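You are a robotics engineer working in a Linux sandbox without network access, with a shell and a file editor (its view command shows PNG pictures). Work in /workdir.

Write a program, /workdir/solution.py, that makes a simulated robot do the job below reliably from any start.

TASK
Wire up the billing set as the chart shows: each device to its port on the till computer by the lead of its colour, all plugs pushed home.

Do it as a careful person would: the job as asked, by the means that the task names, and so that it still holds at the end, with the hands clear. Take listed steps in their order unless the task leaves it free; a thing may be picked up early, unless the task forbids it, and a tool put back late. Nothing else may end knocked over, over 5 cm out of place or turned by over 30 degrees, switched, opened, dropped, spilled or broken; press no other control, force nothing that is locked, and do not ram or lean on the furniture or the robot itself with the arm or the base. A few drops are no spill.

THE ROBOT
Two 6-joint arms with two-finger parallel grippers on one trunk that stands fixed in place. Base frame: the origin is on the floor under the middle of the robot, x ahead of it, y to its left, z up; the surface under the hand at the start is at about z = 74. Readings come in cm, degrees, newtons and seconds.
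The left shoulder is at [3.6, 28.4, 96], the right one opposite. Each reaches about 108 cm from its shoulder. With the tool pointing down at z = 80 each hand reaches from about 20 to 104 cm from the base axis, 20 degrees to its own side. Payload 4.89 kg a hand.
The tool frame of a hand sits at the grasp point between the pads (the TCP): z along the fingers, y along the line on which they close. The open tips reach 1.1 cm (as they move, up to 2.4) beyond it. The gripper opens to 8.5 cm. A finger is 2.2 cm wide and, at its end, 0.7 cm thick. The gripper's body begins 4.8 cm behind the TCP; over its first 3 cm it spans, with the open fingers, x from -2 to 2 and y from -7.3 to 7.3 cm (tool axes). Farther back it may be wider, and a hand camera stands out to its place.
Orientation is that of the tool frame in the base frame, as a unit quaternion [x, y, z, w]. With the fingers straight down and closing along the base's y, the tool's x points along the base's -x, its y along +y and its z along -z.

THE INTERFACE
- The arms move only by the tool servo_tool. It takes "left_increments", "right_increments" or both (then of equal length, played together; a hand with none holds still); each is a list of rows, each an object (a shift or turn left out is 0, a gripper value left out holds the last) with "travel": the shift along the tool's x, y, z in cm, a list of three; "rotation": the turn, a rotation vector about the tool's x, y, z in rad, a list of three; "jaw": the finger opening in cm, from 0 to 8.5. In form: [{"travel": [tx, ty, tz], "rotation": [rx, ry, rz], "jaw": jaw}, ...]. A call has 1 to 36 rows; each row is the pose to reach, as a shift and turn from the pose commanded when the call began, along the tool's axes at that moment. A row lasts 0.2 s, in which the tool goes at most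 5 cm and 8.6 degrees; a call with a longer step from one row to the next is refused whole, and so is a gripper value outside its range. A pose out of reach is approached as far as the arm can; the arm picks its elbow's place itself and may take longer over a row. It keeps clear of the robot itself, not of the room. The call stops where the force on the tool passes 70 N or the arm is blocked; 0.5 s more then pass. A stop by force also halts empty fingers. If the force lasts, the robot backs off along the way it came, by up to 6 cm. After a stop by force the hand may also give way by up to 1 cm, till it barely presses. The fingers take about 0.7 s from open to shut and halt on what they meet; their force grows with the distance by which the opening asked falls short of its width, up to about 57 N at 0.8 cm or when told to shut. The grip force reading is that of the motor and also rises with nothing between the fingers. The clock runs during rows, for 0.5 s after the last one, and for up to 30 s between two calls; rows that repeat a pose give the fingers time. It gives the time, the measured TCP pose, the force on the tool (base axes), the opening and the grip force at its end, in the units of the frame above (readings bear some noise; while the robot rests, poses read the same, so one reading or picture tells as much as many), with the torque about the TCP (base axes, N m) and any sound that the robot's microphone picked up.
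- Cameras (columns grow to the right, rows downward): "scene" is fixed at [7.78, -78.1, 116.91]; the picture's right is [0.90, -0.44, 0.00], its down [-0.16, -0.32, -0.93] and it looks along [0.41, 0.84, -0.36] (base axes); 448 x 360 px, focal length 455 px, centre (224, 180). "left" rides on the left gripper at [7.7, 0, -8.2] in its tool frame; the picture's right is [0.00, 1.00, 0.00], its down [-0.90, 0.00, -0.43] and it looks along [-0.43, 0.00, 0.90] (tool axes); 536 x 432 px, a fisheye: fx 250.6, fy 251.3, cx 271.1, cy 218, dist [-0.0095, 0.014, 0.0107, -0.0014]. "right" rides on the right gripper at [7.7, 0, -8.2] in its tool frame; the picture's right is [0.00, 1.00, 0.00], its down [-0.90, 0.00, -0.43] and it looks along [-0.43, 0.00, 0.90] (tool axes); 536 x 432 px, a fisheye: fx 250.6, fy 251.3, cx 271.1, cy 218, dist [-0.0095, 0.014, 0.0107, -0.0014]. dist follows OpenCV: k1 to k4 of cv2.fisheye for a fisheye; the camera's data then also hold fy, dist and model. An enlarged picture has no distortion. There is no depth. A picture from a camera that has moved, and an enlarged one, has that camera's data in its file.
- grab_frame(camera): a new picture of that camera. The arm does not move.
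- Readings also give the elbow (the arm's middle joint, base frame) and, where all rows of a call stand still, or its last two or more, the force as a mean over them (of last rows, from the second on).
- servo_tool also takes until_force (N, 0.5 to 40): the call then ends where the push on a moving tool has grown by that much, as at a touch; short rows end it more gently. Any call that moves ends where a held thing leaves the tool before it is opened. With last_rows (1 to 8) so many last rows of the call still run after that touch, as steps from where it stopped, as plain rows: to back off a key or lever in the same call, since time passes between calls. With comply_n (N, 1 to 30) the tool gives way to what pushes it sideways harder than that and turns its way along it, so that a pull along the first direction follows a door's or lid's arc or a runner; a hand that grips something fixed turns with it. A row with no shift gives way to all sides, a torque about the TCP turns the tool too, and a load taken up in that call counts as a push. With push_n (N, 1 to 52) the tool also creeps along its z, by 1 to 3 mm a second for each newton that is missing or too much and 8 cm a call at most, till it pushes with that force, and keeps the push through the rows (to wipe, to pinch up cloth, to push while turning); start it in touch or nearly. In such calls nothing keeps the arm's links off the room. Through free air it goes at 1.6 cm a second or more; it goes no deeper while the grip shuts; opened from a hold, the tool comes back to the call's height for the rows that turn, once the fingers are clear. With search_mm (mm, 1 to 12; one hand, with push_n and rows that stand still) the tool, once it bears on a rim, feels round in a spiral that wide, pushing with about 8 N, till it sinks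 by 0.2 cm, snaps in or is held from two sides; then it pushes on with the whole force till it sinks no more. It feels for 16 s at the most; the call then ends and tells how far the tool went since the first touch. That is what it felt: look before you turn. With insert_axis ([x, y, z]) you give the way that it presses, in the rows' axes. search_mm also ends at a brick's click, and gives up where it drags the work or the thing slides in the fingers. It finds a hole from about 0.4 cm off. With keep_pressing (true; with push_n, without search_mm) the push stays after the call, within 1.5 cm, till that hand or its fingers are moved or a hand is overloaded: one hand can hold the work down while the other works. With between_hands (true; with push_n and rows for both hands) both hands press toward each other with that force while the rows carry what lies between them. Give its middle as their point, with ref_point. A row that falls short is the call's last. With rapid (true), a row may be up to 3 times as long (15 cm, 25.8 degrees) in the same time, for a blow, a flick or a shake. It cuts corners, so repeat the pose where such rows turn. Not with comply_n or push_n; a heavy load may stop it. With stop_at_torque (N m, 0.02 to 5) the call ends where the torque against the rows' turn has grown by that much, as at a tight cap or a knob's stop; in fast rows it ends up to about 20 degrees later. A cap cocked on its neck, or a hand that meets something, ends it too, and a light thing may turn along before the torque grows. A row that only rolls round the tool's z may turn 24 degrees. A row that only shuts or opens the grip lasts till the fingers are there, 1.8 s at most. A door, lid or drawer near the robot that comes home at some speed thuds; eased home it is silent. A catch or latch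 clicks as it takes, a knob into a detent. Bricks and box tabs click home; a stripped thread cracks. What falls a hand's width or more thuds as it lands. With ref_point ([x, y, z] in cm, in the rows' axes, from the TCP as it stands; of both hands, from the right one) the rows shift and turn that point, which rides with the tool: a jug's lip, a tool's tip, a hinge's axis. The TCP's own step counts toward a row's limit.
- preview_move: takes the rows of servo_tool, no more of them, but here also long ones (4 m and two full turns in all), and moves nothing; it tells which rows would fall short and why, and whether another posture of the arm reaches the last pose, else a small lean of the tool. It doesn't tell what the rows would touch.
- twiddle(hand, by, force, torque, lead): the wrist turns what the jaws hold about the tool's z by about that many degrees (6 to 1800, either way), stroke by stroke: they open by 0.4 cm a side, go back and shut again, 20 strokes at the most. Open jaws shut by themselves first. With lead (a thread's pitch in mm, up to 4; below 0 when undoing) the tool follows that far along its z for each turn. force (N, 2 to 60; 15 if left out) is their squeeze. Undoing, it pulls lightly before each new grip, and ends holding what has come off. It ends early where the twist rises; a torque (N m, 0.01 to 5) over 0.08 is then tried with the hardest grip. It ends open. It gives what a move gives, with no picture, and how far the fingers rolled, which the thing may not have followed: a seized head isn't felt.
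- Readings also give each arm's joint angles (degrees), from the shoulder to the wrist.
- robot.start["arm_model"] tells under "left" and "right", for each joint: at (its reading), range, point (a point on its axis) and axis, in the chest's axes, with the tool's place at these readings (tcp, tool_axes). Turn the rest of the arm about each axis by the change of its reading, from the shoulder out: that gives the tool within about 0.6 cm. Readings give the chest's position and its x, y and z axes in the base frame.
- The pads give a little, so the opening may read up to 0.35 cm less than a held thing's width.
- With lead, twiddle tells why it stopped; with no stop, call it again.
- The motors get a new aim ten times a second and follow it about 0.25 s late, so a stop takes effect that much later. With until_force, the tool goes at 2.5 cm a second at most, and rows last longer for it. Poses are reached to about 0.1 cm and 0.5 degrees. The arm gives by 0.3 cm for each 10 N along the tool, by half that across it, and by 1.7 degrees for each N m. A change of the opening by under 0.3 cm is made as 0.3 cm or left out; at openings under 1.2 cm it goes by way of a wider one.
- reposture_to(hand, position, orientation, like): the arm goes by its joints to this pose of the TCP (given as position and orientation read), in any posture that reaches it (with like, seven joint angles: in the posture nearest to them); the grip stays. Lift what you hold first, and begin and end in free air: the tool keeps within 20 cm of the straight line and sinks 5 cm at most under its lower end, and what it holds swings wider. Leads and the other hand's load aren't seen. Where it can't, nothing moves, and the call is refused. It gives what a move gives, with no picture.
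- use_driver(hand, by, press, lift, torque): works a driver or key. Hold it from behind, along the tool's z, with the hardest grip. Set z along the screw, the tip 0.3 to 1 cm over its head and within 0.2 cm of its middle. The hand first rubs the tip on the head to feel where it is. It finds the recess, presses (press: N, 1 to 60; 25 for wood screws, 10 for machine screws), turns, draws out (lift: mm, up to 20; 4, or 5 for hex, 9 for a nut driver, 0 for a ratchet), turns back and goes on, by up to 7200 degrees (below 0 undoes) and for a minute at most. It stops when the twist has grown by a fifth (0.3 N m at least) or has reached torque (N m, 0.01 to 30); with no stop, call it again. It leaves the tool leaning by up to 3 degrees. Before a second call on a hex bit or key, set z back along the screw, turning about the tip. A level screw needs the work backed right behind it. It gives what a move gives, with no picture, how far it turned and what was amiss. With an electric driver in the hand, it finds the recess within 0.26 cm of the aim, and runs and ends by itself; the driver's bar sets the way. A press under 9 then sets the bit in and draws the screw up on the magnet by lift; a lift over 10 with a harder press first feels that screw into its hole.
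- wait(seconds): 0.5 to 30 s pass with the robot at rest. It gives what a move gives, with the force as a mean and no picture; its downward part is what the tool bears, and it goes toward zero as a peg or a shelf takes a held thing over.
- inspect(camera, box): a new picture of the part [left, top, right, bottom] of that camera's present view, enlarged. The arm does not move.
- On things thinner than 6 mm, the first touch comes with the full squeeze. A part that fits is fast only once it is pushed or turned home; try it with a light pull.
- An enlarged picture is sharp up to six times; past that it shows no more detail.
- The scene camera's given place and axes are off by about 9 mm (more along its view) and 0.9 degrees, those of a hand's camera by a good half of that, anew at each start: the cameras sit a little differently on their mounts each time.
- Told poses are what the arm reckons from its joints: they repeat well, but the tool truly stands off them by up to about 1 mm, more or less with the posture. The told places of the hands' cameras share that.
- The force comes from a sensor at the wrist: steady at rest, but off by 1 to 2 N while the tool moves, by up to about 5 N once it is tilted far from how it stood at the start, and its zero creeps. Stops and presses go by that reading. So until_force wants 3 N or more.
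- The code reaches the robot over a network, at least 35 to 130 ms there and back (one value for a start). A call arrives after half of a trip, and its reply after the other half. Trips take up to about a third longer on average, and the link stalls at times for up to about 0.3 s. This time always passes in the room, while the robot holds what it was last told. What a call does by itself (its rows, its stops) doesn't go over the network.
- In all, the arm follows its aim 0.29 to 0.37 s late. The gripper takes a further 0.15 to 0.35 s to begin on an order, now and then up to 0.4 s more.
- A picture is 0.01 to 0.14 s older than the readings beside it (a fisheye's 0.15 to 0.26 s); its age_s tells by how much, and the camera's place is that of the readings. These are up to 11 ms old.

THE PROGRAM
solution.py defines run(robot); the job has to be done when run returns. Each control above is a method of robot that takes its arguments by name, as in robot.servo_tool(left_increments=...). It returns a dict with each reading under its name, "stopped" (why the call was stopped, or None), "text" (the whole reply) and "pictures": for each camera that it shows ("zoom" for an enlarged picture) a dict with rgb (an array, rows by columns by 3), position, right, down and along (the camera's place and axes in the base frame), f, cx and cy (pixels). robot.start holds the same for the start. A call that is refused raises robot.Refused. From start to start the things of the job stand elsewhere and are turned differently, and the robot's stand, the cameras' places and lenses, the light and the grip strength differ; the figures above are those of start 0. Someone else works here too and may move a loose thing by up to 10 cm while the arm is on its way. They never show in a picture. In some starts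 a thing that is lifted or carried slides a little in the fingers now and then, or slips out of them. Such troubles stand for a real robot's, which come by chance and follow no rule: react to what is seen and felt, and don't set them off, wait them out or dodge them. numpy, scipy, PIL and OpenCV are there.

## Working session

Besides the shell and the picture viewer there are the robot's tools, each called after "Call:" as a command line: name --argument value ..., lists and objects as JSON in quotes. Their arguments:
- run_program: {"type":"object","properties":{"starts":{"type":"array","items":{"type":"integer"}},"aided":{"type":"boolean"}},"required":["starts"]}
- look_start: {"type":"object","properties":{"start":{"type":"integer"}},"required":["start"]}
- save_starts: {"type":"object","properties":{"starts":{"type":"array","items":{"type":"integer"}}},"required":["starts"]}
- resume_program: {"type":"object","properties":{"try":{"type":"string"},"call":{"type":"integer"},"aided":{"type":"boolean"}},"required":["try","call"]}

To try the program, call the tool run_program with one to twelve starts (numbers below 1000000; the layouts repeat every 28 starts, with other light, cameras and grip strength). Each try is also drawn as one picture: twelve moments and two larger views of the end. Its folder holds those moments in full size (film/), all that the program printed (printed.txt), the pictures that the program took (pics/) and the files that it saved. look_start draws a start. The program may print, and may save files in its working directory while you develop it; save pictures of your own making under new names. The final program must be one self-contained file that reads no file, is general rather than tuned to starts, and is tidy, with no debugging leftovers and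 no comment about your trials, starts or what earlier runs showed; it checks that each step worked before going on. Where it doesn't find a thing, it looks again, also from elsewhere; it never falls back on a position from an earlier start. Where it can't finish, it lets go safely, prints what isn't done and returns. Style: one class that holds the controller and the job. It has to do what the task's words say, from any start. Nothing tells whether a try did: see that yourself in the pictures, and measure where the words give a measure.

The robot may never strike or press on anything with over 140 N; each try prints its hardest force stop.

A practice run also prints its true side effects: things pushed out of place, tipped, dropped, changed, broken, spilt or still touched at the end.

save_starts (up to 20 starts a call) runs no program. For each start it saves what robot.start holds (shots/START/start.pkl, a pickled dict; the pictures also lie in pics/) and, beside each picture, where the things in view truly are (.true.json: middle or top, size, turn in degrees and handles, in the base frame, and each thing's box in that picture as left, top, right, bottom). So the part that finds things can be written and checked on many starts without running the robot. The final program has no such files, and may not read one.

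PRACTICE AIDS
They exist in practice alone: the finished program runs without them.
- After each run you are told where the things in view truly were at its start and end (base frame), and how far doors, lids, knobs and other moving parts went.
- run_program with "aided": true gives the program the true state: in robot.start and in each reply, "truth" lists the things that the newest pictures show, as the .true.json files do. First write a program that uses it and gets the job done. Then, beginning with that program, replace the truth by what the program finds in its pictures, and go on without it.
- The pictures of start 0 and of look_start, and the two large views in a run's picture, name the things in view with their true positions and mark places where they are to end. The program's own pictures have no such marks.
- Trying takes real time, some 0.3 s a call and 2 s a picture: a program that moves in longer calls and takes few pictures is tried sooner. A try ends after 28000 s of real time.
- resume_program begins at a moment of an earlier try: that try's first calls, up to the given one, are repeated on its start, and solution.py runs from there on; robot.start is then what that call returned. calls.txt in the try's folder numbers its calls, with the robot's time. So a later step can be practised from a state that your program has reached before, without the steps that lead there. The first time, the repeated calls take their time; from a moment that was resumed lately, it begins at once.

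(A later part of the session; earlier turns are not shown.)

```bash
cd /workdir && sed -n 1,420p src/d_job.py
```

```text
    # ----- the leads on the table -----

    def survey(self, shift):
        """Look down on the counter with both cameras; note where the plugs and cables lie."""
        spots = {hand: np.array([shift[0], shift[1] + SIDE[hand] * 17 - 3, 0]) for hand in HANDS}
        self.move({hand: (located(self.counter, 95, spot - (7.5, 0, 0)), tool_axes(0, 0))
                   for hand, spot in spots.items()}, dict.fromkeys(HANDS, 8.5), hold=2)
        self.read_table([self.look(hand, located(self.counter, TABLE_Z, spot - (11, 0, 0)), 35)
                         for hand, spot in spots.items()])

    def read_table(self, views):
        """Work out from a left and a right view where each lead lies, and which others lie on it."""
        self.grid = grid = table_grid(self.counter[:2] - (31, 38), self.counter[:2] + (8, 34.5))
        eyes = [view["eye"] for view in views]
        left, right = (lead_masks(view, grid) for view in views)
        on_left = grid[..., 1] > np.mean(eyes, axis=0)[1]
        masks = {colour: np.where(on_left, left[colour], right[colour]) for colour in COLOURS}
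        self.others = {colour: other_leads(masks, colour) for colour in COLOURS}
        self.plugs, self.courses, self.covers = {}, {}, {}
        for colour in COLOURS:
            seated = [self.seat_of(colour, end) for end in ENDS if (colour, end) in self.filled]
            plugs = [place for place in find_plugs(masks[colour], grid, colour, eyes)
                     if clearance(located(place, LYING_Z, [[0, 0, 0]]), self.blocks()) > 0][:2 - len(seated)]
            while len(plugs + seated) < 2:
                bulk = cv2.blur(masks[colour], (15, 15))
                start = (plugs + seated + [grid.reshape(-1, 3)[bulk.argmax()]])[0]
                guess = guess_plug(masks, grid, colour, start)
                self.note("guess", colour, guess)
                if guess is None:
                    break
                plugs.append(guess)
            self.plugs[colour], self.covers[colour] = sorted(plugs, key=lambda place: -place[1]), []
            if len(plugs + seated) == 2:
                self.courses[colour] = trace_cable(masks, grid, colour, *self.plugs[colour], *seated)
                self.covers[colour] = covered_by(masks, grid, colour, self.courses[colour])

    def loop(self, colour):
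        """The course of a lead between its sockets, as it lies or as it is going to."""
        if colour in self.courses and not self.open_ends(colour):
            return self.courses[colour]
        return loop_between([self.socket(colour, end) for end in ENDS])

    def loops_over(self, colour):
        """The wired leads that lie on this one."""
        return [other for other in self.covers[colour] if not self.open_ends(other)]

    def on_counter(self, place):
        return -27 < place[0] - self.counter[0] < 0 and -31 < place[1] - self.counter[1] < 31

    # ----- planning -----

    def can_take(self, hand, place, width, margin=0.0):
        """Whether the housings and the arm's own base leave room to take something at a place."""
        position, axes = grasp_pose(place, 0.35)
        wrist = (position - 27 * axes[:, 2])[:2] - ARM_BASE[hand]
        return (28.5 + 2 * margin < np.linalg.norm(wrist) < 85
                and abs(wrap(place[2]) - bearing(wrist)) < 160 and abs(wrap(place[2])) < 175
                and clearance(position + gripper_points(width + GAPE) @ axes.T, self.blocks()) > 0.4 + margin)

    def snag(self, colour, place, width):
        """How much the other leads hinder a grasp at a place, and whether one has failed there."""
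        plugs = [(plug, plug_block(other)) for other, places in self.plugs.items() for plug in places
                 if other != colour or np.linalg.norm((plug - place)[:2]) > 1.5]
        crowd = crowding(self.others[colour], self.grid, place, width)
        overlaid = area_under(self.others[colour], self.grid, place, (-1.0, 1.0), width / 2 - 0.15) > 0.25
        missed = any(np.linalg.norm((place - other)[:2]) < 1.5 for other in self.missed)
        barred = clearance(finger_points(place, width), plugs) < 0.05 or (width == CABLE and crowd > 0.1)
        return TOO_AWKWARD * (1.5 * barred + overlaid + missed) + min(crowd, 1.5)

    def snarl(self, colour, plugs, loops):
        """How badly a lead with these loose plugs would be caught, once wired, on the loops over it.

        It can be drawn out from under them, unless a plug lies within one.
        """
        if len(plugs) == 2 and not any(depth_in(self.loop(other), plug) > 0 for other in loops for plug in plugs):
            return 0.0
        sockets = [self.socket(colour, end)[1] for end in ENDS]
        ends = [plug[1] for plug in plugs] + [self.socket(colour, end)[1] for end in ENDS if (colour, end) in self.filled]
        strands = [self.socket(other, end)[1] for other in loops for end in ENDS]
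        detour = 2 * (np.ptp(sockets + [y for y in strands if min(ends) - 2 < y < max(ends) + 2]) - np.ptp(sockets))
        return bool(loops) + detour / 10 + TOO_AWKWARD * (np.ptp(sockets) + detour > LEAD_SPAN - 2)

    def grasps(self, colour, plugs, margin=0.0):
        """How awkward it is to wire a lead with these loose plugs, and which hand takes which."""
        width = PLUG[colour][0]
        if len(plugs) == 2 and abs(plugs[0][1] - plugs[1][1]) > 28:
            choices = [dict(zip(HANDS, sorted(plugs, key=lambda plug: -plug[1])))]
        else:
            choices = [{hand: plug} for hand in HANDS for plug in plugs]

        def cost(choice):
            return sum(self.snag(colour, plug, width) + 1.5 * TOO_AWKWARD * (not self.can_take(hand, plug, width, margin))
                       + (len(choice) == 1) * self.single_handed(colour, hand, plug) for hand, plug in choice.items())

        best = min(choices, key=cost)
        return cost(best) + self.snarl(colour, plugs, self.loops_over(colour)), best

    def single_handed(self, colour, hand, plug):
        """The drawback of wiring just one plug with this hand: it should suit the plug's and the socket's side."""
        return (len(self.open_ends(colour)) - SIDE[hand] * plug[1] / 30
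                + 2 * (self.end_for(colour, hand) == "device" and hand != DEVICE_HAND[colour]))

    def end_for(self, colour, hand):
        """The end of a lead that this hand is to plug in."""
        return self.open_ends(colour)[0 if hand == DEVICE_HAND[colour] else -1]

    def order_cost(self, order):
        """How awkward it is to wire the leads in this order, as each one's loop falls on the later ones."""
        cost = 0.0
        for k, colour in enumerate(order):
            plugs, course = self.plugs[colour], self.courses.get(colour, [])
            loops = [other for other in order[:k] if any(depth_in(self.loop(other), point) > 0 for point in course[::20])]
            cost += (self.snarl(colour, plugs, self.loops_over(colour) + loops)
                     + 2 * sum(abs(depth_in(self.loop(other), plug)) < 2 for other in order[:k] for plug in plugs)
                     + 3 * len(set(self.covers[colour]) & set(order[k:]))
                     + k * (0.03 * (plugs[0][0] + plugs[-1][0] - 2 * self.counter[0]) + 2 * (len(self.open_ends(colour)) == 1)))
        return cost

    def next_lead(self):
        """The lead to begin with in the best order; the reader's has to wait for the printer to move."""
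        ready = [colour for colour in COLOURS if self.plugs[colour] and colour in self.places]
        waiting = self.printer_excess() > 0.8
        first = {colour: min(self.grasps(colour, self.plugs[colour])[0], TOO_AWKWARD) / 6 + self.setbacks[colour]
                 for colour in ready if not (waiting and colour == "red")}
        orders = [order for order in itertools.permutations(ready) if order and order[0] in first
                  and not (waiting and "red" in order and "blue" in order[order.index("red"):])]
        best = min(orders, key=lambda order: first[order[0]] + self.order_cost(order), default=[None])
        self.note("order", "".join(str(c)[0] for c in best), best[0] and self.order_cost(best), {c[0]: v for c, v in first.items()}, {c[0]: "".join(o[0] for o in v) for c, v in self.covers.items() if v})  # dev
        return best[0]

    def tug_plans(self, colour):
        """Ways to draw a lead to where its plugs are free, the best first.

        Each is its cost, the hand, the place and width of what that takes, and the place to draw it to.
        """
        course, plugs = self.courses[colour], self.plugs[colour]
        arc = np.r_[0, np.cumsum(np.linalg.norm(np.diff(course, axis=0), axis=1))]
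        arc *= min(1, (LEAD_SPAN + 1) / max(arc[-1], 1))
        holds = [(plug, PLUG[colour][0], length) for plug, length in zip(plugs, (0, arc[-1]))]
        for k in np.searchsorted(arc, np.arange(6, arc[-1] - 7, 2.5)):
            yaw = bearing(course[k - 6] - course[k + 6])
            holds += [(np.array([*course[k, :2], wrap(yaw + turn)]), CABLE, arc[k]) for turn in (0, 180)]
        plans = []
        for (place, width, length), hand in itertools.product(holds, HANDS):
            effort = (self.snag(colour, place, width) + 2 * (width == CABLE) + abs(place[2]) / 60
                      + max(-SIDE[hand] * place[1], 0) / 5)
            if effort >= TOO_AWKWARD or not self.can_take(hand, place, width):
                continue
            best = min(plans, key=lambda plan: plan[0], default=[np.inf])[0] + 2
            for distance, way in itertools.product((4, 7, 10, 14, 19, 25), range(0, 360, 20)):
                target, cost = place + distance * heading(way), effort + distance / 5
                if cost > best or not self.on_counter(target):
                    continue
                if width != CABLE:
                    target[2] = bearing(target - course[0 if length else -1])
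                ends = [drawn_along(end, place, target, part)
                        for end, part in zip([*plugs, course[-1]], (length, arc[-1] - length))]
                cost += max(arc[-1] - np.linalg.norm((ends[0] - ends[1])[:2]), 0) * len(plugs) ** 2 / 10
                taut = len(plugs) == 1 and (ends.pop() != course[-1]).any()
                if cost > best or taut or not all(map(self.on_counter, ends)) or not self.can_take(hand, target, width, 0.5):
                    continue
                cost += self.grasps(colour, ends, 1.2)[0] + sum(self.snag(colour, end, PLUG[colour][0] + 1) for end in ends) / 3
                if cost < best:
                    best = cost
                    plans.append((cost, hand, place, width, target))
        return sorted(plans, key=lambda plan: plan[0])

    # ----- taking and leaving -----

    def take(self, colour, holds, width):
        """Close the hands on a lead at {hand: place}, on its plugs or, if that thin, its cable."""
        cable = width == CABLE
        tilt = 2.0 if cable else TILT
        goals = {hand: raised(grasp_pose(place, 0, tilt), 11) for hand, place in holds.items()}
        failed = [hand for hand, pose in goals.items() if not self.reaches(hand, pose, raised(pose, -11))]
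        if failed: self.note("NO REACH", failed, holds)  # dev
        idle = {hand: self.parked(hand) for hand in HANDS if hand not in holds}
        if failed or not self.move({**goals, **idle}, dict.fromkeys(holds, width + GAPE), hold=2):
            self.missed += [holds[hand] for hand in failed or holds]
            return False
        places = {}
        for hand, place in holds.items():
            places[hand], crowd = self.look_closely(hand, colour, place, width)
            if places[hand] is None:
                self.note("NOT SEEN CLOSE", hand, colour, place)
                self.missed.append(place)
                return False
            goals[hand] = grasp_pose(places[hand], 0.08 if cable else 0.6 if crowd > 0.1 else 0.33, tilt)
        self.move({hand: raised(pose, 2) for hand, pose in goals.items()}, hold=0)
        if not self.move(goals, step=0.5, until_force=10):
            failed = [max(goals, key=lambda hand: self.force(hand)[2])]
        if all(self.pose(hand)[0][2] < pose[0][2] + 0.25 for hand, pose in goals.items()):
            self.shut(goals)
            failed = [hand for hand in goals if abs(self.width(hand) - width) > (0.25 if cable else 0.14)]
        if failed or max(self.pose(hand)[0][2] for hand in goals) > 76.9: self.note("grasp", colour, failed, {hand: (self.width(hand), self.pose(hand)[0][2]) for hand in goals})  # dev
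        if failed:
            self.missed += [places[hand] for hand in failed]
            self.release(dict.fromkeys(goals, width + GAPE))
        elif not cable:
            for hand, place in places.items():
                self.note_grip(hand, place, TABLE_Z + PLUG[colour][1] / 2)
        return not failed

    def look_closely(self, hand, colour, place, width):
        """The exact place of the plug or cable under a hand, or None, and how crowded it is there."""
        view = self.look(hand, located(place, LYING_Z, [0, 0, 0]), 19)
        grid = table_grid(place[:2] - 6, place[:2] + 6)
        masks = lead_masks(view, grid)
        found = (find_cable(masks[colour], grid, place) if width == CABLE else
                 [align_front(masks[colour], grid, seen, colour, view["eye"])
                  for seen in find_plugs(masks[colour], grid, colour, [view["eye"]])])
        for seen in found:
            if (np.linalg.norm((seen - place)[:2]) < 1.8 and abs(wrap(seen[2] - place[2])) < 25
                    and self.can_take(hand, seen, width, -0.3)):
                return seen, crowding(other_leads(masks, colour), grid, seen, width)
        return None, 0.0

    def shut(self, hands):
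        self.move({hand: self.aim[hand] for hand in hands}, dict.fromkeys(hands, 0.0), hold=3, touching=True)

    def note_grip(self, hand, place, z):
        """Remember where in the hand a plug sits that lay level at a place and height."""
        position, axes = self.pose(hand)
        self.grips[hand] = np.r_[(located(place, z, [0, 0, 0]) - position) @ hand_axes(axes) * (1, 0, 1), 0]

    def release(self, openings):
        """Open the hands by so much and lift them off."""
        for hand in openings:
            self.grips.pop(hand, None)
        self.move({hand: self.aim[hand] for hand in openings}, openings, hold=2, touching=True)
        self.move({hand: raised(self.aim[hand], 2) for hand in openings}, step=1, hold=0)
        self.convey({hand: (self.at_height(hand, 90)[0] - hand_axes(self.aim[hand][1])[:, 0], self.aim[hand][1])
                     for hand in openings})

    def tug(self, colour):
        """Draw a lead across the table to where its plugs can be taken; tells whether that was tried."""
        for cost, hand, place, width, target in self.tug_plans(colour) if colour in self.courses else []:
            if self.reaches(hand, grasp_pose(place, 0), grasp_pose(target, 0)):
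                break
        else:
            return False
        self.note("tug", colour, cost, hand, place, width, target)
        if self.take(colour, {hand: place}, width):
            position, axes = self.aim[hand]
            self.move({hand: (position + 1.8 * UP, axes)}, step=1, hold=0)
            turned = level_axes(target[2] - place[2]) @ axes
            self.move({hand: (position + np.r_[(target - place)[:2], 1.8], turned)}, step=0.5, hold=0, until_force=5)
            self.move({hand: self.at_height(hand, position[2] + 0.2)}, step=0.5, until_force=6)
            self.release({hand: width + GAPE})
        return True

    def lay_down(self, colour, hand):
        """Put the plug that a hand holds on a free spot of the table nearby."""
        here, width = self.aim[hand][0], PLUG[colour][0]
        spots = [np.array([here[0] + x, here[1] + y, 0.0]) for x in range(-12, 1) for y in range(-8, 9)]
        spots = [spot for spot in spots if self.on_counter(spot) and self.can_take(hand, spot, width, 3)]
        self.note("LAY DOWN", colour, hand, self.grips[hand])
        if spots:
            spot = min(spots, key=lambda spot: np.linalg.norm((spot - here)[:2]) + 4 * self.snag(colour, spot, width + 1))
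            self.convey({hand: raised(grasp_pose(spot, 0), 4)}, until_force=8)
        self.move({hand: self.at_height(hand, TABLE_Z + FINGERTIP + 0.4)}, step=0.5, until_force=4)
        self.release({hand: width + GAPE})

    def lift_out(self, colour):
        """Lift the held lead, and draw it out from under the loops of the leads already wired."""
        loops = self.loops_over(colour)
        self.note("lift", colour, self.covers[colour], self.snarl(colour, self.plugs[colour], loops))
        self.convey({hand: raised(self.aim[hand], 3.5) for hand in self.grips})
        if len(self.grips) == 2 and loops and not self.snarl(colour, self.plugs[colour], loops):
            clear = min([self.loop(other)[:, 0].min() - 5 for other in loops] + [self.counter[0] - 20])
            clear = max(clear, 26, self.counter[0] - 27)
            x = {hand: min(self.aim[hand][0][0], clear) for hand in HANDS}
            half = np.sqrt((LEAD_SPAN - 1.6) ** 2 - (x["left"] - x["right"]) ** 2) / 2
            across = bearing((x["left"] - x["right"], 2 * half))
            middle = np.clip(np.mean([self.aim[hand][0][1] for hand in HANDS]),
                             0.9 * (26 - x["right"]), 0.9 * (x["left"] - 26))
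            self.convey({hand: (np.array([x[hand], middle + SIDE[hand] * half, self.aim[hand][0][2]]),
                                tool_axes(across + 90 * (SIDE[hand] - 1), TILT)) for hand in HANDS},
                        until_force=5)
        if self.grips:
            front = min(place[0] for place in self.places.values()) - 8
            self.convey({hand: (np.array([min(self.aim[hand][0][0], front), self.aim[hand][0][1], CARRYING_Z]),
                                self.aim[hand][1]) for hand in self.grips})

    # ----- plugging -----

    def present(self, colour, end, hand):
        """Bring a hand's plug over the place before a socket, and the other hand out of its way."""
        socket, other = self.socket(colour, end), OTHER[hand]
        aside = self.parked(other)
        if other in self.grips:
            apart = max(27, np.ptp([self.socket(colour, either)[1] for either in ENDS]))
            aside = np.array([self.counter[0] - 10, socket[1] + SIDE[other] * apart, CARRYING_Z]), tool_axes(0, TILT)
        self.convey({hand: raised(plugging_pose(socket, self.grips[hand], 7), 6.5), other: aside})

    def sight(self, colour, end, hand, gap, reach):
        """Hold the plug's tip this far before its socket and see where both are; tells whether it did."""
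        socket, gap = self.socket(colour, end), gap + PLUG[colour][2]
        pose = plugging_pose(socket, self.grips[hand], gap)
        if not self.move({hand: pose}, step=0.5, hold=2, until_force=12) or hand not in self.grips:
            return False
        view = self.look(hand, located(socket, SOCKET_Z, [-gap / 2 - 1.4, 0, 0]), 18)
        score, place = find_rim(view, socket, colour, reach)
        shade = label_shade(view, place)
        label = min(COLOURS, key=lambda other: np.linalg.norm(shade - self.shades[hand][other]))
        _, _, rise, pitch = slide = fit_grip(view, self.grips[hand], colour) - self.grips[hand]
        slid = abs(rise + (BODY / 2 + PLUG[colour][2]) * np.radians(pitch)) > 0.17 or abs(pitch) > 4
        if score < 0.6 or label != colour or slid: self.note("rim", colour, end, score, label, (place - socket)[:2], slide[2:])  # dev
        if score < 0.3 or label != colour:
            return False
        self.set_socket(colour, end, place)
        self.grips[hand] = self.grips[hand] + slide * slid
        return True

    def push(self, colour, end, hand, gap):
        """Push the plug in from this gap till it snaps home; if it bears on the rim, feel for the hole.

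        A light device slides back to the rail behind it first; after a long way it is drawn out again.
        """
        socket = self.socket(colour, end)
        ahead = heading(socket[2])
        home, axes = plugging_pose(socket, self.grips[hand], 0)
        if not self.move({hand: (home - gap * ahead, axes)}, step=1, hold=2):
            return False
        home = home + self.aim[hand][0] - self.pose(hand)[0]
        rest, load, snapped, moved, slid = self.force(hand), 0.0, False, True, 0.0
        trace = []  # dev
        while moved and load < 28 and gap > -12 and not snapped and hand in self.grips:
            gap -= 0.45 if load < 6 else 0.25
            moved = self.move({hand: (home - gap * ahead, axes)}, step=0.25, touching=True)
            load, snapped = (rest - self.force(hand)) @ ahead, self.heard_snap()
            if load < 12:
                slid = max((self.pose(hand)[0] - home) @ ahead + 0.5, 0)
            trace.append(f"{(self.pose(hand)[0] - home) @ ahead:.1f}:{load:.0f}")  # dev
        self.move({hand: self.pose(hand)}, touching=True)
        if not snapped and hand in self.grips:
            self.move({hand: self.aim[hand]}, touching=True, push_n=48, search_mm=5, insert_axis=(ahead @ axes).tolist())
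            snapped = self.heard_snap()
            self.aim[hand] = self.pose(hand)
            trace.append(f"SEARCH {(self.pose(hand)[0] - home) @ level_axes(socket[2])} {self.reading.get('heard')} {self.reading['stopped']}")  # dev
        self.note("push" if snapped else "PUSH FAILED", colour, end, " ".join(trace))
        self.set_socket(colour, end, socket + slid * ahead)
        if snapped and slid > 3.5:
            self.draw_aside(colour, end, hand, (3 - slid) * ahead)
        return snapped

    def heard_snap(self):
        return "snap" in str(self.reading.get("heard"))

    def draw_aside(self, colour, end, hand, shift):
        """Slide a device over the table by the seated plug that a hand holds."""
        self.move({hand: (self.aim[hand][0] + shift, self.aim[hand][1])}, step=0.25, touching=True)
        self.set_socket(colour, end, self.socket(colour, end) + shift)

    def leave(self, colour, end, hand):
        """Let go of a seated plug; the printer is first drawn aside by it if the reader needs room."""
        excess = self.printer_excess()
        if (colour, end) == ("blue", "device") and self.filled[colour, end] and excess > 0.3:
            self.draw_aside(colour, end, hand, min(excess, 2.5) * heading(self.places[colour][2] + 90))
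        self.release({hand: PLUG[colour][0] + 0.8})

    def seat(self, colour, end, hand, gap):
        """Push a plug home and let go of it. One that neither snaps nor comes free is left to be checked."""
        snapped = self.push(colour, end, hand, gap)
        if not snapped and hand in self.grips and self.sight(colour, end, hand, 1.5, 1.2):
            return False
        self.filled[colour, end] = snapped
        self.leave(colour, end, hand)
        return True

    def plug_in(self, colour, end, hand):
        """Put the plug that a hand holds into a socket; if that fails, the plug is laid down."""
        self.present(colour, end, hand)
        for _ in range(2):
            if hand not in self.grips:
                return
            if self.sight(colour, end, hand, 3.5, 1.5) and self.sight(colour, end, hand, 1.3, 0.5):
                _, _, up, pitch = self.grips[hand]
                if -3.0 < up < -1.3 and -22 < pitch < 16:
                    self.seat(colour, end, hand, PLUG[colour][2] + 0.5)
                break
            if hand not in self.grips or not self.find_again(hand, colour, end) or hand not in self.grips:
                break
            self.present(colour, end, hand)
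        if hand in self.grips:
            self.lay_down(colour, hand)

    def take_seated(self, colour, end, hand, gap):
        """Close a hand on a plug that sticks in its socket, this far from home."""
        place, width = self.seat_of(colour, end, gap), PLUG[colour][0]
        position, axes = grasp_pose(place, SOCKET_Z - TABLE_Z - 0.3)
        self.move({hand: (position + (-3, 0, 12), axes), OTHER[hand]: self.parked(OTHER[hand])}, {hand: width + GAPE})
        if self.move({hand: (position + (-0.4, 0, 2.5), axes)}, step=0.5, until_force=8):
            if self.move({hand: (position, axes)}, step=0.5, until_force=8):
                self.shut([hand])
        self.note("take seated", colour, end, gap, self.width(hand))
        if abs(self.width(hand) - width) > 0.2:
            self.release({hand: width + 0.8})
            return False
        self.note_grip(hand, place, SOCKET_Z)
        return True

    def wire(self, colour):
        """One go at a lead: free it, or take its loose plugs and put them in."""
        awkward, holds = self.grasps(colour, self.plugs[colour])
        if awkward >= TOO_AWKWARD and self.tug(colour):
            return
        width = PLUG[colour][0]
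        if all(self.can_take(hand, plug, width) for hand, plug in holds.items()) and self.take(colour, holds, width):
            self.lift_out(colour)
            for hand in (DEVICE_HAND[colour], OTHER[DEVICE_HAND[colour]]):
                if hand in self.grips:
                    self.plug_in(colour, self.end_for(colour, hand), hand)

    def check(self, colour, end):
        """See whether a plug is home; one that isn't is pushed again or counted as loose."""
        hand, best = DEVICE_HAND[colour], (0, 0)
        for yaw in (0, 22, -22):
            socket = self.socket(colour, end)
```

```bash
cd /workdir && sed -n '421,$p' src/d_job.py; cat src/z_dev.py
```

```text
            target = located(socket, LABEL_Z, [0, 0, 0])
            self.move({hand: viewpoint(target, 21, socket[2] + yaw, 16), OTHER[hand]: self.parked(OTHER[hand])},
                      {hand: 8.5}, hold=2)
            view = self.look(hand, target - (1, 0, 1), 12)
            place = find_labels(view, socket, (1.5, 1.5), {colour: 0}, self.shades[hand], turns=(0,))[1]
            place, misfit = fit_labels(view, place, {colour: 0})
            score, gap = plug_gap(view, np.r_[place[:2], socket[2]], colour)
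            self.note("check" if misfit < 0.08 and score > 0.3 and gap < 0.3 else "CHECK", colour, end, place - socket, misfit, score, gap)
            if misfit < 0.08:
                if score > 0.25 and gap < (0.4 if self.filled[colour, end] else 0.1):
                    self.filled[colour, end] = True
                    return True
                self.set_socket(colour, end, np.r_[place[:2], socket[2]])
                best = max(best, (score, gap))
        if best[0] <= 0.25:
            del self.filled[colour, end]
        elif self.take_seated(colour, end, hand, best[1]) and not self.seat(colour, end, hand, best[1]):
            del self.filled[colour, end]
            self.lay_down(colour, hand)
        return False

    def work(self):
        """Wire one lead after another, till all plugs are seen to be home."""
        self.find_counter()
        for hand in HANDS:
            self.calibrate(hand)
        shifts = itertools.cycle(((3, 6), (-3, -6), (0, 0)))
        shift = (0, 0)
        for _ in range(30):
            self.find_set()
            complete = len(self.filled) == len(COLOURS) * len(ENDS)
            doubtful = sorted((key for key, sure in self.filled.items() if complete or not sure),
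                              key=lambda key: -self.socket(*key)[1])
            if all([self.check(*key) for key in doubtful]) and complete:
                return True
            if self.printer_excess() > 0.8 and self.filled.get(("blue", "device")):
                if self.take_seated("blue", "device", "left", 0):
                    self.leave("blue", "device", "left")
            self.survey(shift)
            colour = self.next_lead()
            if colour:
                self.wire(colour)
            if not colour or self.open_ends(colour):
                shift = next(shifts)
                self.setbacks[colour] += 1
        return False

    def run(self):
        """Do the job, take the hands away, and tell what is left undone."""
        try:
            done = self.work()
        except (RuntimeError, self.robot.Refused) as error:
            done = False
            print(f"Stopped: {error}")
        for hand in list(self.grips):
            self.move({hand: self.at_height(hand, TABLE_Z + FINGERTIP + 0.4)}, step=0.5, until_force=4)
            self.release({hand: 3.0})
        self.move({hand: self.at_height(hand, 102) for hand in HANDS})
        self.move({hand: self.parked(hand) for hand in HANDS})
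        for colour, end in itertools.product(COLOURS, ENDS):
            if not self.filled.get((colour, end)):
                print(f"Not done: the {colour} lead is not home in the {DEVICE[colour] if end == 'device' else end}.")
        if not done and sum(self.filled.values()) == len(COLOURS) * len(ENDS):
            print("Not done: some plugs could not be seen to be home.")


import pickle, sys, time, traceback
np.set_printoptions(precision=2, suppress=True, linewidth=220)


class Tap:
    def __init__(s, robot):
        s.r, s.start, s.n, s.truth, s.Refused = robot, robot.start, 0, None, robot.Refused
    def __getattr__(s, name):
        def call(**kw):
            s.n += 1
            r = getattr(s.r, name)(**kw)
            if r.get('truth'): s.truth = r['truth']
            return r
        return call


def fmt(w):
    if isinstance(w, (float, np.floating)): return f'{w:.2f}'
    if isinstance(w, (list, tuple)): return '(' + ' '.join(map(fmt, w)) + ')'
    if isinstance(w, dict): return '{' + ' '.join(f'{k}:{fmt(v)}' for k, v in w.items()) + '}'
    return str(w)


class Dev(Wiring):
    def __init__(s, robot):
        s.log = open('log.txt', 'w'); s.views = []
        super().__init__(Tap(robot))
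    def note(s, *words):
        s.log.write(f"[{s.robot.n} {s.reading['clock']:.0f}s] " + ' '.join(map(fmt, words)) + '\n'); s.log.flush()
    def look(s, hand, target, half):
        v = super().look(hand, target, half)
        m = {k: x for k, x in v.items() if k != 'rgb'}
        L = sys._getframe(1).f_locals
        f = sys._getframe(1)
        while f.f_code.co_name.startswith('<'): f = f.f_back
        m.update(n=s.robot.n, tag=f.f_code.co_name, hand=hand, target=target, mount=s.mount[hand], truth=s.robot.truth,
                 places=dict(s.places), counter=s.counter, filled=dict(s.filled), missed=list(s.missed), grips=dict(s.grips), grip=s.grips.get(hand), end=L.get('end'), width=s.width(hand), shades=s.shades[hand], colour=L.get('colour'), shift=f.f_locals.get('shift'), setbacks=dict(s.setbacks))
        s.views.append(m); pickle.dump(s.views, open('views.pkl', 'wb'))
        return v
    def read_table(s, views):
        super().read_table(views)
        s.note("survey", {c[0]: [np.round(p, 0).astype(int) for p in v] for c, v in s.plugs.items() if v})
    def move(s, goals, *a, **k):
        held = set(s.grips)
        ok = super().move(goals, *a, **k)
        f = sys._getframe(1)
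        while f.f_code.co_name in ('convey', 'shut'): f = f.f_back
        if held - set(s.grips): s.note('LOST', held - set(s.grips), f.f_code.co_name)
        if not ok: s.note('SHORT', f.f_code.co_name, (s.reading['stopped'] or '')[11:75], {h: (g[0] - s.pose(h)[0], s.force(h)) for h, g in goals.items()})
        elif f.f_code.co_name not in ('push', 'draw_aside') and max(np.linalg.norm(s.force(h)) for h in HANDS) > 7: s.note('FORCE', f.f_code.co_name, [s.force(h) for h in HANDS])
        if 'heard' in s.reading and f.f_code.co_name != 'push': s.note('HEARD', f.f_code.co_name, s.reading['heard'])
        return ok


def run(robot):
    w = Dev(robot)
    try: w.run()
    except Exception: w.note('CRASH', traceback.format_exc())
    w.note('END', len(w.filled))
```

```bash
cd /workdir && cat lg.sh; ls runs | tail -30 | tr '\n' ' '; echo; W=260 ./lg.sh 017_start16 | grep -v survey | head -70
```

```text
#!/bin/bash
# lg.sh RUN [from to] : log without the routine lines
grep -vE '\] (mount|check|rim [a-z]+ [a-z]+ (0\.9|1\.0)|push )' runs/$1/log.txt | sed -E 's/ +/ /g; s/\[ /[/g; s/ \]/]/g; s/\.00//g' | awk -v a=${2:-0} -v b=${3:-9999} '{n=substr($1,2)+0; if(n>=a&&n<=b)print}' | cut -c1-${W:-200}
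012_start4 012_start5 012_start8 013_start0 014_start0 015_start0 016_start0 016_start1 016_start10 016_start11 016_start2 016_start3 016_start4 016_start5 016_start6 016_start7 016_start8 016_start9 017_start12 017_start13 017_start14 017_start15 017_start16 017_start17 017_start18 017_start19 017_start20 017_start21 017_start22 017_start23 
[22 27s] seek red True 0.96 [54.39 15.8 -0.97] 0.02 None
[22 27s] seek blue True 0.93 [51.38 26.81 1.01] 0.03 None
[23 27s] seek white True 0.94 [51.87 -31.24 0.67] 0.02 None
[23 27s] seek green True 0.87 [54.33 -14.76 -0.54] 0.01 None
[23 27s] seek yellow True 0.91 [52.35 -23.23 0.08] 0.02 None
[26 30s] order gbwyr -8.12 {b:0 w:0 g:1.33 y:0} {}
[27 30s] tug green 5.33 left [47.03 13.63 92.] 2 [37.53 30.08 99.51]
[46 64s] order gbwyr -8.13 {b:0 w:0 g:1 y:0} {b:g}
[54 75s] lift green () 0
[68 102s] SHORT push row 2 (right hand): it sank and bears again, or is held from two {right:([-1.34 0.09 -0.44] [-5.4 -1.5 3.7])}
[95 137s] order bwyr -3.98 {b:0 w:0 y:0} {b:g w:g}
[103 147s] grasp blue () {left:(1.68 76.71) right:(1.68 76.98)}
[103 147s] lift blue (green) 0
[136 208s] SHORT push row 2 (right hand): it sank and bears again, or is held from two {right:([-1.56 0.2 -0.45] [-3. -1.7 0.3])}
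[142 215s] seek blue True 0.89 [51.22 28.32 -1.72] 0.03 [51.51 28.64 0.83]
[146 218s] order ywr -2.03 {r:1.33 w:0.51 y:0} {w:bg}
[154 228s] lift yellow () 0
[168 253s] SHORT push row 2 (right hand): it sank and bears again, or is held from two {right:([-1.75 0.15 -0.41] [-4.3 -2.6 4.2])}
[194 287s] order wr 0.30 {r:1.33 w:0.51} {w:bgy g:y}
[202 296s] grasp white () {left:(1.31 77.02) right:(1.29 76.72)}
[202 296s] lift white (blue green yellow) 1.80
[216 332s] PUSH FAILED white device -1.2:6 -1.2:18 -1.1:24 -1.1:32 SEARCH [-1.24 -0.76 0.64] None None
[217 334s] SHORT sight {right:([-0.31 0.07 -0.28] [0.1 -0.2 -0.3])}
[239 363s] seek blue True 0.90 [50.96 26.72 7.16] 0.03 [51.23 28.28 -1.68]
[240 363s] seek white True 0.91 [51.39 -31.34 0.54] 0.04 [52.18 -31.24 0.77]
[242 366s] CHECK white device [0.16 0. -0.93] 0.01 0.24 0.20
[244 368s] CHECK white device [-0.03 0.06 -1.06] 0.01 0.23 0.15
[246 371s] CHECK white device [0.03 -0.07 -0.77] 0.01 0.16 -0.15
[250 382s] FORCE take_seated ([-13.4 0.6 15.9] [0.2 -0.1 -0.5])
[250 382s] take seated blue device 0 1.73
[257 392s] order wr -0.50 {r:1.33 w:0.16} {b:w w:b g:wy y:w}
[263 400s] lift white (blue) 1
[278 436s] PUSH FAILED white device -1.1:5 -0.6:5 -0.6:17 -0.5:23 -0.5:29 SEARCH [-0.5 0.19 0.47] None None
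[279 438s] SHORT sight {right:([-0.37 0.04 -0.32] [0.9 0. 0.1])}
[285 444s] seek blue True 0.91 [50.82 28.47 2.29] 0.03 [50.72 28.62 7.16]
[288 448s] CHECK white device [0.1 0.05 -0.81] 0.01 0.30 0.55
[290 450s] CHECK white device [-0.04 0.01 -1.] 0.01 0.22 0.15
[292 452s] CHECK white device [-0. -0.01 -0.57] 0.01 0.29 0.15
[296 463s] take seated white device 0.55 0
[302 469s] order r 0 {r:1.33} {b:w w:b g:wy y:w}
[303 469s] tug red 2.87 left [27.66 17.3 88.] 1.70 [33.02 21.8 81.16]
[321 497s] CHECK white device [0.14 0.02 -1.02] 0.01 0.30 0.55
[323 499s] CHECK white device [-0.01 0.03 -1.17] 0.01 0.22 0.15
[325 501s] CHECK white device [-0.02 -0.01 -0.88] 0.01 0.29 0.15
[329 512s] take seated white device 0.55 0
[335 519s] order r 0 {r:1} {b:w w:b g:wy y:w}
[343 529s] lift red () 0
[373 578s] SHORT push row 2 (right hand): it sank and bears again, or is held from two {right:([-1.44 0.15 -0.37] [-4. -3.2 3.5])}
[400 605s] CHECK white device [0.11 0.01 -0.49] 0.01 0.29 0.55
[402 607s] CHECK white device [-0.02 0.01 -0.71] 0.01 0.22 0.15
[404 609s] CHECK white device [0.01 -0.02 -0.31] 0.01 0.29 0.15
[408 620s] take seated white device 0.15 0
[414 627s] order N None {} {b:rw w:b g:wy y:w}
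[438 649s] CHECK white device [0.11 0.04 -0.51] 0.01 0.30 0.55
[440 651s] CHECK white device [-0.02 0.02 -0.82] 0.01 0.22 0.15
[442 653s] CHECK white device [0.03 -0.05 -0.43] 0.01 0.29 0.15
[446 664s] take seated white device 0.55 0
[452 671s] order N None {} {b:rw w:b g:wy y:w}
[476 693s] CHECK white device [0.12 0.04 -0.6] 0.01 0.29 0.55
[478 694s] CHECK white device [-0.01 0.02 -0.78] 0.01 0.23 0.15
[480 697s] CHECK white device [0.02 -0.05 -0.53] 0.01 0.29 0.15
[484 708s] take seated white device 0.55 0
[490 714s] order N None {} {b:rw w:b g:wy y:w}
[514 736s] CHECK white device [0.14 0.01 -0.33] 0.01 0.30 0.55
[516 738s] CHECK white device [-0.03 0.01 -0.5] 0.01 0.23 0.15
[518 740s] CHECK white device [0.01 -0.05 -0.13] 0.01 0.29 0.15
[522 751s] take seated white device 0.55 0
[528 758s] order N None {} {b:rw w:b g:wy y:w}
[552 780s] CHECK white device [0.14 0.07 -0.99] 0.01 0.29 0.55
[554 782s] CHECK white device [-0.04 -0.02 -1.2] 0.01 0.22 0.15
```

```bash
cd /workdir && grep -h "SEARCH" runs/017*/*/log.txt runs/017*/log.txt 2>/dev/null | cut -c1-330
```

```text
[174 259s] PUSH FAILED green device -1.0:1 -0.8:8 -0.6:11 -0.6:16 -0.4:18 -0.4:25 -0.3:34 SEARCH [ 0.05 -0.21  0.45] None None
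[229 347s] PUSH FAILED green device -0.9:0 -0.7:5 -0.2:6 0.1:6 0.3:11 0.4:15 0.6:17 0.6:24 0.7:28 SEARCH [ 0.48 -0.97  1.07] None None
[177 280s] PUSH FAILED blue device -1.0:2 -0.8:12 -0.6:14 -0.3:12 -0.0:8 0.3:8 0.5:7 0.8:7 1.0:7 1.3:8 1.6:6 1.7:10 1.7:16 1.9:20 1.9:24 2.1:24 2.2:33 SEARCH [2.13 0.79 0.53] None None
[232 371s] push blue device -0.5:10 -0.3:9 -0.1:9 0.3:8 0.5:8 0.8:8 1.0:9 1.0:16 1.0:22 1.2:24 1.4:26 1.4:32 SEARCH [ 2.18  0.07 -0.03] snap stopped in row 2 (left hand): it sank and bears again, or is held from two sides; the commanded pose is now the measured one
[279 450s] push yellow till -1.3:2 -1.1:8 -0.9:9 -0.9:13 -0.8:20 -0.8:26 -0.7:31 SEARCH [0.42 0.06 0.22] snap stopped in row 2 (left hand): it sank and bears again, or is held from two sides; the commanded pose is now the measured one
[55 84s] PUSH FAILED white device -0.9:3 -0.7:8 -0.5:8 -0.3:8 0.1:4 0.6:3 1.1:3 1.1:16 1.2:21 1.2:27 1.3:32 SEARCH [ 1.21 -0.26  0.02] None None
[163 240s] PUSH FAILED green device -1.0:1 -0.8:8 -0.7:12 -0.6:17 -0.5:24 -0.4:29 SEARCH [-0.63 -1.04  0.32] None None
[352 506s] push red till -1.2:8 -1.1:12 -1.1:23 -1.1:26 -1.1:32 SEARCH [ 0.73 -0.08  0.29] snap stopped in row 2 (right hand): it sank and bears again, or is held from two sides; the commanded pose is now the measured one
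[68 102s] push green device -1.1:5 -1.1:18 -1.1:24 -1.1:31 SEARCH [ 0.26 -0.04  0.44] snap stopped in row 2 (right hand): it sank and bears again, or is held from two sides; the commanded pose is now the measured one
[136 208s] push blue till -1.3:9 -1.2:13 -1.2:21 -1.2:26 -1.1:33 SEARCH [ 0.42 -0.13  0.5 ] snap stopped in row 2 (right hand): it sank and bears again, or is held from two sides; the commanded pose is now the measured one
[168 253s] push yellow device -1.6:11 -1.6:16 -1.6:26 -1.6:31 SEARCH [ 0.13 -0.14  0.42] snap stopped in row 2 (right hand): it sank and bears again, or is held from two sides; the commanded pose is now the measured one
[216 332s] PUSH FAILED white device -1.2:6 -1.2:18 -1.1:24 -1.1:32 SEARCH [-1.24 -0.76  0.64] None None
[278 436s] PUSH FAILED white device -1.1:5 -0.6:5 -0.6:17 -0.5:23 -0.5:29 SEARCH [-0.5   0.19  0.47] None None
[373 578s] push red till -1.2:8 -1.2:14 -1.2:20 -1.2:30 SEARCH [ 0.24 -0.13  0.45] snap stopped in row 2 (right hand): it sank and bears again, or is held from two sides; the commanded pose is now the measured one
[210 295s] PUSH FAILED yellow device -1.4:0 -1.1:6 -0.8:8 -0.7:14 -0.7:20 -0.6:28 -0.6:32 SEARCH [-0.67 -0.86  0.54] None None
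[67 105s] PUSH FAILED green till -1.0:-0 -0.7:7 -0.6:11 -0.4:12 -0.4:17 -0.2:20 -0.2:29 SEARCH [0.22 0.33 0.33] None stopped in row 2 (left hand): it sank and bears again, or is held from two sides; the commanded pose is now the measured one
[94 159s] PUSH FAILED green till -0.8:8 -0.7:14 -0.4:15 -0.4:20 -0.4:26 -0.4:33 SEARCH [-0.32  0.26  0.17] None None
[574 871s] PUSH FAILED blue till -1.0:1 -0.5:1 -0.4:10 -0.3:15 -0.3:20 -0.3:29 SEARCH [ 0.48  0.09 -0.03] None stopped in row 2 (right hand): it sank and bears again, or is held from two sides; the commanded pose is now the measured one
[608 931s] PUSH FAILED blue till -0.5:11 -0.2:10 0.0:10 0.3:10 0.5:10 0.8:11 1.1:11 1.2:14 1.4:15 1.6:18 1.9:18 1.9:25 1.9:31 SEARCH [2.08 0.26 0.04] None stopped in row 2 (left hand): it sank and bears again, or is held from two sides; the commanded pose is now the measured one
[673 1038s] PUSH FAILED red till -0.9:-0 -0.7:4 -0.4:9 -0.1:9 0.1:9 0.5:7 0.7:9 0.9:9 1.2:9 1.4:7 1.8:8 1.9:8 2.1:7 2.4:9 2.5:13 2.6:18 2.6:27 2.6:35 SEARCH [ 2.68 -0.3   0.41] None None
```

```bash
cd /workdir && grep -E "\] (mount|rim|push|PUSH)" runs/017_start16/log.txt | sed -E 's/ +/ /g' | cut -c1-170 | head -40; echo; grep -E "\] (mount|rim|push|PUSH)" runs/017_start23/log.txt | sed -E 's/ +/ /g'| cut -c1-170 | head -14; echo;  grep -c "\] rim" runs/017*/log.txt
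```

```text
[11 12s] mount left [-0.66 0.21 -0.24 0. -0.01 -0.01] [51.32 0.22 -0.1 ] 0.01
[19 24s] mount right [-0.46 0.06 0. -0. 0.02 -0.01] [51.46 0.36 -0.03] 0.01
[59 84s] rim green device 0.98 green [0.22 0.09] [ 0.43 -6. ]
[68 102s] push green device -1.1:5 -1.1:18 -1.1:24 -1.1:31 SEARCH [ 0.26 -0.04 0.44] snap stopped in row 2 (right hand): it sank and bears again, or is held from two side
[85 127s] push green till -1.0:0 -0.6:3 -0.4:10 -0.2:13 -0.2:19 -0.2:25 0.2:19
[119 175s] push blue device -0.9:-1 -0.6:3 -0.4:11 -0.2:11 -0.1:16 0.3:13
[126 188s] rim blue till 0.99 blue [0.34 0.21] [ 0.48 -4.5 ]
[136 208s] push blue till -1.3:9 -1.2:13 -1.2:21 -1.2:26 -1.1:33 SEARCH [ 0.42 -0.13 0.5 ] snap stopped in row 2 (right hand): it sank and bears again, or is held from tw
[159 237s] rim yellow device 0.99 yellow [0.17 0.06] [ 0.45 -7.5 ]
[168 253s] push yellow device -1.6:11 -1.6:16 -1.6:26 -1.6:31 SEARCH [ 0.13 -0.14 0.42] snap stopped in row 2 (right hand): it sank and bears again, or is held from two s
[174 264s] rim yellow till 0.99 yellow [-0.35 -0.12] [-0.1 -1.5]
[184 276s] push yellow till -1.3:-0 -1.0:3 -0.6:4 -0.4:11 -0.3:15 0.1:12
[207 306s] rim white device 0.99 white [0.18 0.03] [ 0.58 -13.5 ]
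[216 332s] PUSH FAILED white device -1.2:6 -1.2:18 -1.1:24 -1.1:32 SEARCH [-1.24 -0.76 0.64] None None
[233 356s] push white till -1.0:1 -0.7:7 -0.6:11 -0.6:14 -0.5:19 -0.1:17
[268 408s] rim white device 0.99 white [0.01 0.05] [ 0.48 -12. ]
[278 436s] PUSH FAILED white device -1.1:5 -0.6:5 -0.6:17 -0.5:23 -0.5:29 SEARCH [-0.5 0.19 0.47] None None
[358 551s] push red device -0.9:1 -0.5:4 -0.3:7 -0.1:10 0.1:10 0.3:12
[364 562s] rim red till 0.99 red [0.36 0.17] [ 0.4 -4.5]
[373 578s] push red till -1.2:8 -1.2:14 -1.2:20 -1.2:30 SEARCH [ 0.24 -0.13 0.45] snap stopped in row 2 (right hand): it sank and bears again, or is held from two sides; 

[11 12s] mount left [ 0.57 -0.09 -0.27 0. -0.01 -0. ] [51.45 0.22 0.09] 0.01
[19 24s] mount right [ 0.99 -0.38 0.19 0. -0.02 -0. ] [51.45 0.14 0.02] 0.01
[49 62s] push green device -0.9:0 -0.7:6 -0.5:8 -0.4:12 -0.3:18 0.1:14
[67 105s] PUSH FAILED green till -1.0:-0 -0.7:7 -0.6:11 -0.4:12 -0.4:17 -0.2:20 -0.2:29 SEARCH [0.22 0.33 0.33] None stopped in row 2 (left hand): it sank and bears again
[94 159s] PUSH FAILED green till -0.8:8 -0.7:14 -0.4:15 -0.4:20 -0.4:26 -0.4:33 SEARCH [-0.32 0.26 0.17] None None
[129 209s] push white device -1.0:0 -0.6:4 -0.2:4 0.4:3 0.8:3 1.2:3 1.3:12 1.4:17 1.7:16 1.9:21
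[147 234s] push white till -0.9:-1 -0.6:4 -0.5:10 -0.3:12 -0.2:18 0.0:19 0.2:22 0.2:28
[195 303s] push yellow device -1.3:-0 -1.0:2 -0.7:6 -0.3:11 -0.3:15 -0.2:20 0.2:15
[212 327s] push yellow till -1.3:0 -1.0:4 -0.7:6 -0.6:12 -0.5:15 -0.2:13 -0.0:15
[303 455s] push green till -0.9:1 -0.7:8 -0.6:14 -0.5:17 -0.5:22 -0.4:28 0.1:19
[556 837s] push blue device -1.0:1 -0.6:4 -0.4:11 -0.1:10 0.1:11
[563 850s] rim blue till 0.99 blue [0.05 0.15] [ 0.03 10.5 ]
[574 871s] PUSH FAILED blue till -1.0:1 -0.5:1 -0.4:10 -0.3:15 -0.3:20 -0.3:29 SEARCH [ 0.48 0.09 -0.03] None stopped in row 2 (right hand): it sank and bears again, or i
[608 931s] PUSH FAILED blue till -0.5:11 -0.2:10 0.0:10 0.3:10 0.5:10 0.8:11 1.1:11 1.2:14 1.4:15 1.6:18 1.9:18 1.9:25 1.9:31 SEARCH [2.08 0.26 0.04] None stopped in row 

runs/017_start12/log.txt:2
runs/017_start13/log.txt:0
runs/017_start14/log.txt:4
runs/017_start15/log.txt:6
runs/017_start16/log.txt:7
runs/017_start17/log.txt:1
runs/017_start18/log.txt:0
runs/017_start19/log.txt:5
runs/017_start20/log.txt:5
runs/017_start21/log.txt:1
runs/017_start22/log.txt:3
runs/017_start23/log.txt:3
```

```bash
cd /workdir && for r in 12 14 15 17 19 20 21 22; do echo "== $r"; grep -E "\] (mount)" runs/017_start$r/log.txt | sed -E 's/ +/ /g' | cut -c9-70 | tr '\n' ' '; echo; grep -E "\] (rim|push|PUSH)" runs/017_start$r/log.txt | grep -A1 "\] rim" | grep -v '^--' | sed -E 's/ +/ /g' | cut -c1-130; done; ls *.py | tr '\n' ' '
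```

```text
== 12
 mount left [-0.02 -0.48 0.52 0.01 -0.02 -0.01] [51.4 0.22 0.0  mount right [ 0.54 -0.15 0.79 0.01 -0.01 0. ] [51.44 0.19 -0. 
[137 200s] rim green till 0.99 green [-0.38 0. ] [ 0.2 -4.5]
[146 212s] push green till -1.0:0 -0.7:6 -0.5:14 -0.1:10 0.0:12
[238 341s] rim white till 0.99 white [0.04 0.01] [0.05 3. ]
[246 351s] push white till -1.0:1 -0.6:6 -0.2:9 -0.0:9
== 14
 mount left [-0.27 0.42 -0.21 -0.01 0. -0. ] [51.43 0.16 -0.09  mount right [-0.89 0.03 1.04 -0. 0.01 -0. ] [51.39 0.24 -0.03 
[54 78s] rim green till 0.99 green [ 0.04 -0.07] [ 0.2 -4.5]
[64 92s] push green till -1.0:3 -0.8:11 -0.6:13 -0.5:17 -0.5:21 -0.1:19
[155 234s] rim blue device 0.99 blue [0.03 0. ] [ 0.25 -4.5 ]
[177 280s] PUSH FAILED blue device -1.0:2 -0.8:12 -0.6:14 -0.3:12 -0.0:8 0.3:8 0.5:7 0.8:7 1.0:7 1.3:8 1.6:6 1.7:10 1.7:16 1.9:20 
[267 426s] rim yellow till 0.99 yellow [ 0.06 -0.06] [ 0.23 -4.5 ]
[279 450s] push yellow till -1.3:2 -1.1:8 -0.9:9 -0.9:13 -0.8:20 -0.8:26 -0.7:31 SEARCH [0.42 0.06 0.22] snap stopped in row 2 (le
[326 517s] rim red till 0.99 red [-0.15 0.09] [0.13 1.5 ]
[336 530s] push red till -1.0:1 -0.8:9 -0.7:14 -0.6:17 -0.5:20 -0.1:18
== 15
 mount left [ 0.86 0.5 -1.4 -0. 0. 0. ] [61.45 -4.87 -0.13] 0.  mount right [ 0.21 -0.31 -1.25 0. 0.01 -0.01] [61.47 -4.75 0. 
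[39 50s] rim white device 0.99 white [ 0.11 -0.01] [ 0.28 -4.5 ]
[55 84s] PUSH FAILED white device -0.9:3 -0.7:8 -0.5:8 -0.3:8 0.1:4 0.6:3 1.1:3 1.1:16 1.2:21 1.2:27 1.3:32 SEARCH [ 1.21 -0.26 0.
[62 97s] rim white till 0.99 white [ 0.03 -0.14] [ 0.2 -4.5]
[72 109s] push white till -0.9:1 -0.7:6 -0.6:9 -0.5:14 -0.2:14 -0.1:14
[99 142s] rim white device 0.99 white [0.01 0.03] [ 0.33 -6. ]
[109 154s] push white device -0.9:2 -0.6:5 -0.2:5 0.3:6 0.6:8 0.7:11
[152 218s] rim green device 0.99 green [ 0.23 -0.02] [ 0.33 -6. ]
[163 240s] PUSH FAILED green device -1.0:1 -0.8:8 -0.7:12 -0.6:17 -0.5:24 -0.4:29 SEARCH [-0.63 -1.04 0.32] None None
[224 328s] rim yellow device 0.99 yellow [ 0.09 -0.01] [0.2 0. ]
[234 339s] push yellow device -1.4:0 -1.0:5 -0.6:8 -0.5:11 -0.2:9 -0.0:12
[344 489s] rim red till 0.99 red [0.04 0.01] [ 0.3 -3. ]
[352 506s] push red till -1.2:8 -1.1:12 -1.1:23 -1.1:26 -1.1:32 SEARCH [ 0.73 -0.08 0.29] snap stopped in row 2 (right hand): it s
== 17
 mount left [ 0.6 0.32 -0.98 0.01 -0.01 -0. ] [56.38 10.35 0.0  mount right [-0.35 0.04 0.46 0. 0. -0. ] [56.54 10.22 0.09] 0 
[216 297s] rim red device 0.99 red [-0.18 0.03] [-0.05 -3. ]
[226 308s] push red device -0.9:-0 -0.6:3 -0.4:10 -0.2:13 0.1:12 0.2:13
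== 19
 mount left [ 0.16 0.31 0.67 -0. 0. -0.01] [51.43 -9.8 0.02] 0  mount right [ 0.23 -0.18 -0.93 -0.01 0. -0. ] [51.36 -9.85 -0 
[41 54s] rim green device 0.98 green [0. 0.] [-0.07 4.5 ]
[50 64s] push green device -1.0:0 -0.7:7 -0.4:7 -0.4:13 -0.3:16 -0.0:16 0.2:18
[178 249s] rim yellow till 0.51 yellow [-0.11 0.02] [0.03 1.5 ]
[188 261s] push yellow till -1.4:-1 -1.0:2 -0.6:4 -0.6:14 -0.4:18 -0.4:24 -0.1:23 0.0:26
[212 299s] rim blue device 0.99 blue [0.02 0.03] [0.15 3. ]
[214 301s] rim blue device 0.99 blue [-0.05 0.01] [-0.12 -4.5 ]
[223 312s] push blue device -0.9:-0 -0.7:5 -0.4:9 -0.1:8 0.1:11 0.5:3 0.8:11
[292 408s] rim white till 0.99 white [-0.01 0. ] [0.05 3. ]
[298 415s] push white till -1.0:-0 -0.6:3 -0.3:9 -0.0:8
== 20
 mount left [-0.21 -0.55 -0.31 0.01 0. -0. ] [51.35 0.25 0.13]  mount right [ 0.04 0.47 -0.04 0. 0.01 0.01] [51.47 0.29 -0.35 
[119 163s] rim blue till 0.98 blue [ 0.07 -0. ] [ 0.28 -1.5 ]
[125 170s] push blue till -1.0:2 -0.7:8 -0.6:12 -0.3:10
[198 270s] rim yellow device 0.99 yellow [0.12 0.06] [ 0.23 -4.5 ]
[210 295s] PUSH FAILED yellow device -1.4:0 -1.1:6 -0.8:8 -0.7:14 -0.7:20 -0.6:28 -0.6:32 SEARCH [-0.67 -0.86 0.54] None None
[212 297s] rim yellow device 0.28 white [0.02 0.32] [0. 3.]
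[220 311s] rim yellow till 0.49 yellow [-0. -0.05] [ 0.13 -1.5 ]
[227 320s] push yellow till -1.3:-0 -1.0:4 -0.6:5 -0.4:11 -0.0:9
[310 438s] rim red till 0.98 red [-0.42 0.02] [ 0.25 -1.5 ]
[319 449s] push red till -1.0:2 -0.8:8 -0.6:10 -0.5:14 -0.1:11
== 21
 mount left [ 0.05 -0.48 -0.46 0.01 0.01 -0.01] [61.46 5.19 -0  mount right [ 0.14 0. 0.55 -0. -0.02 0. ] [61.4 5.12 -0.25] 0 
[208 286s] rim white till 0.99 white [-0. -0.01] [ 0.23 -4.5 ]
[219 299s] push white till -1.0:1 -0.7:8 -0.7:13 -0.6:18 -0.5:23 -0.3:23 -0.1:26
== 22
 mount left [ 0.66 -0.89 -0.68 -0.01 0. 0. ] [61.4 -4.8 0.07]   mount right [-0.37 -0.09 -0.24 0.01 0.01 0.01] [61.34 -4.81 - 
[56 77s] rim green till 0.99 green [0.12 0.02] [ 0.23 -4.5 ]
[67 90s] push green till -1.1:0 -0.8:10 -0.7:15 -0.5:16 -0.5:22 -0.5:27 -0.0:24
[197 283s] rim blue device 0.98 blue [-0.03 -0.02] [0.18 0. ]
[204 291s] push blue device -0.9:1 -0.7:7 -0.5:11 -0.3:9 -0.1:13
[211 305s] rim blue till 0.99 blue [-0.43 -0.03] [ 0.33 -10.5 ]
[221 317s] push blue till -1.0:1 -0.8:8 -0.6:12 -0.5:16 -0.3:14 -0.1:18
ds.py dv.py e1.py e2.py e3.py e4.py e5.py e6.py e7.py e8.py ed.py lab1.py lib.py meas.py meas2.py meas3.py meas4.py meas5.py mont.py pl.py res.py solution.py sv.py t1.py t10.py t11.py t12.py t13.py t14.py t2.py t3.py t4.py t5.py t6.py t7.py t8.py t9.py x1.py 
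```

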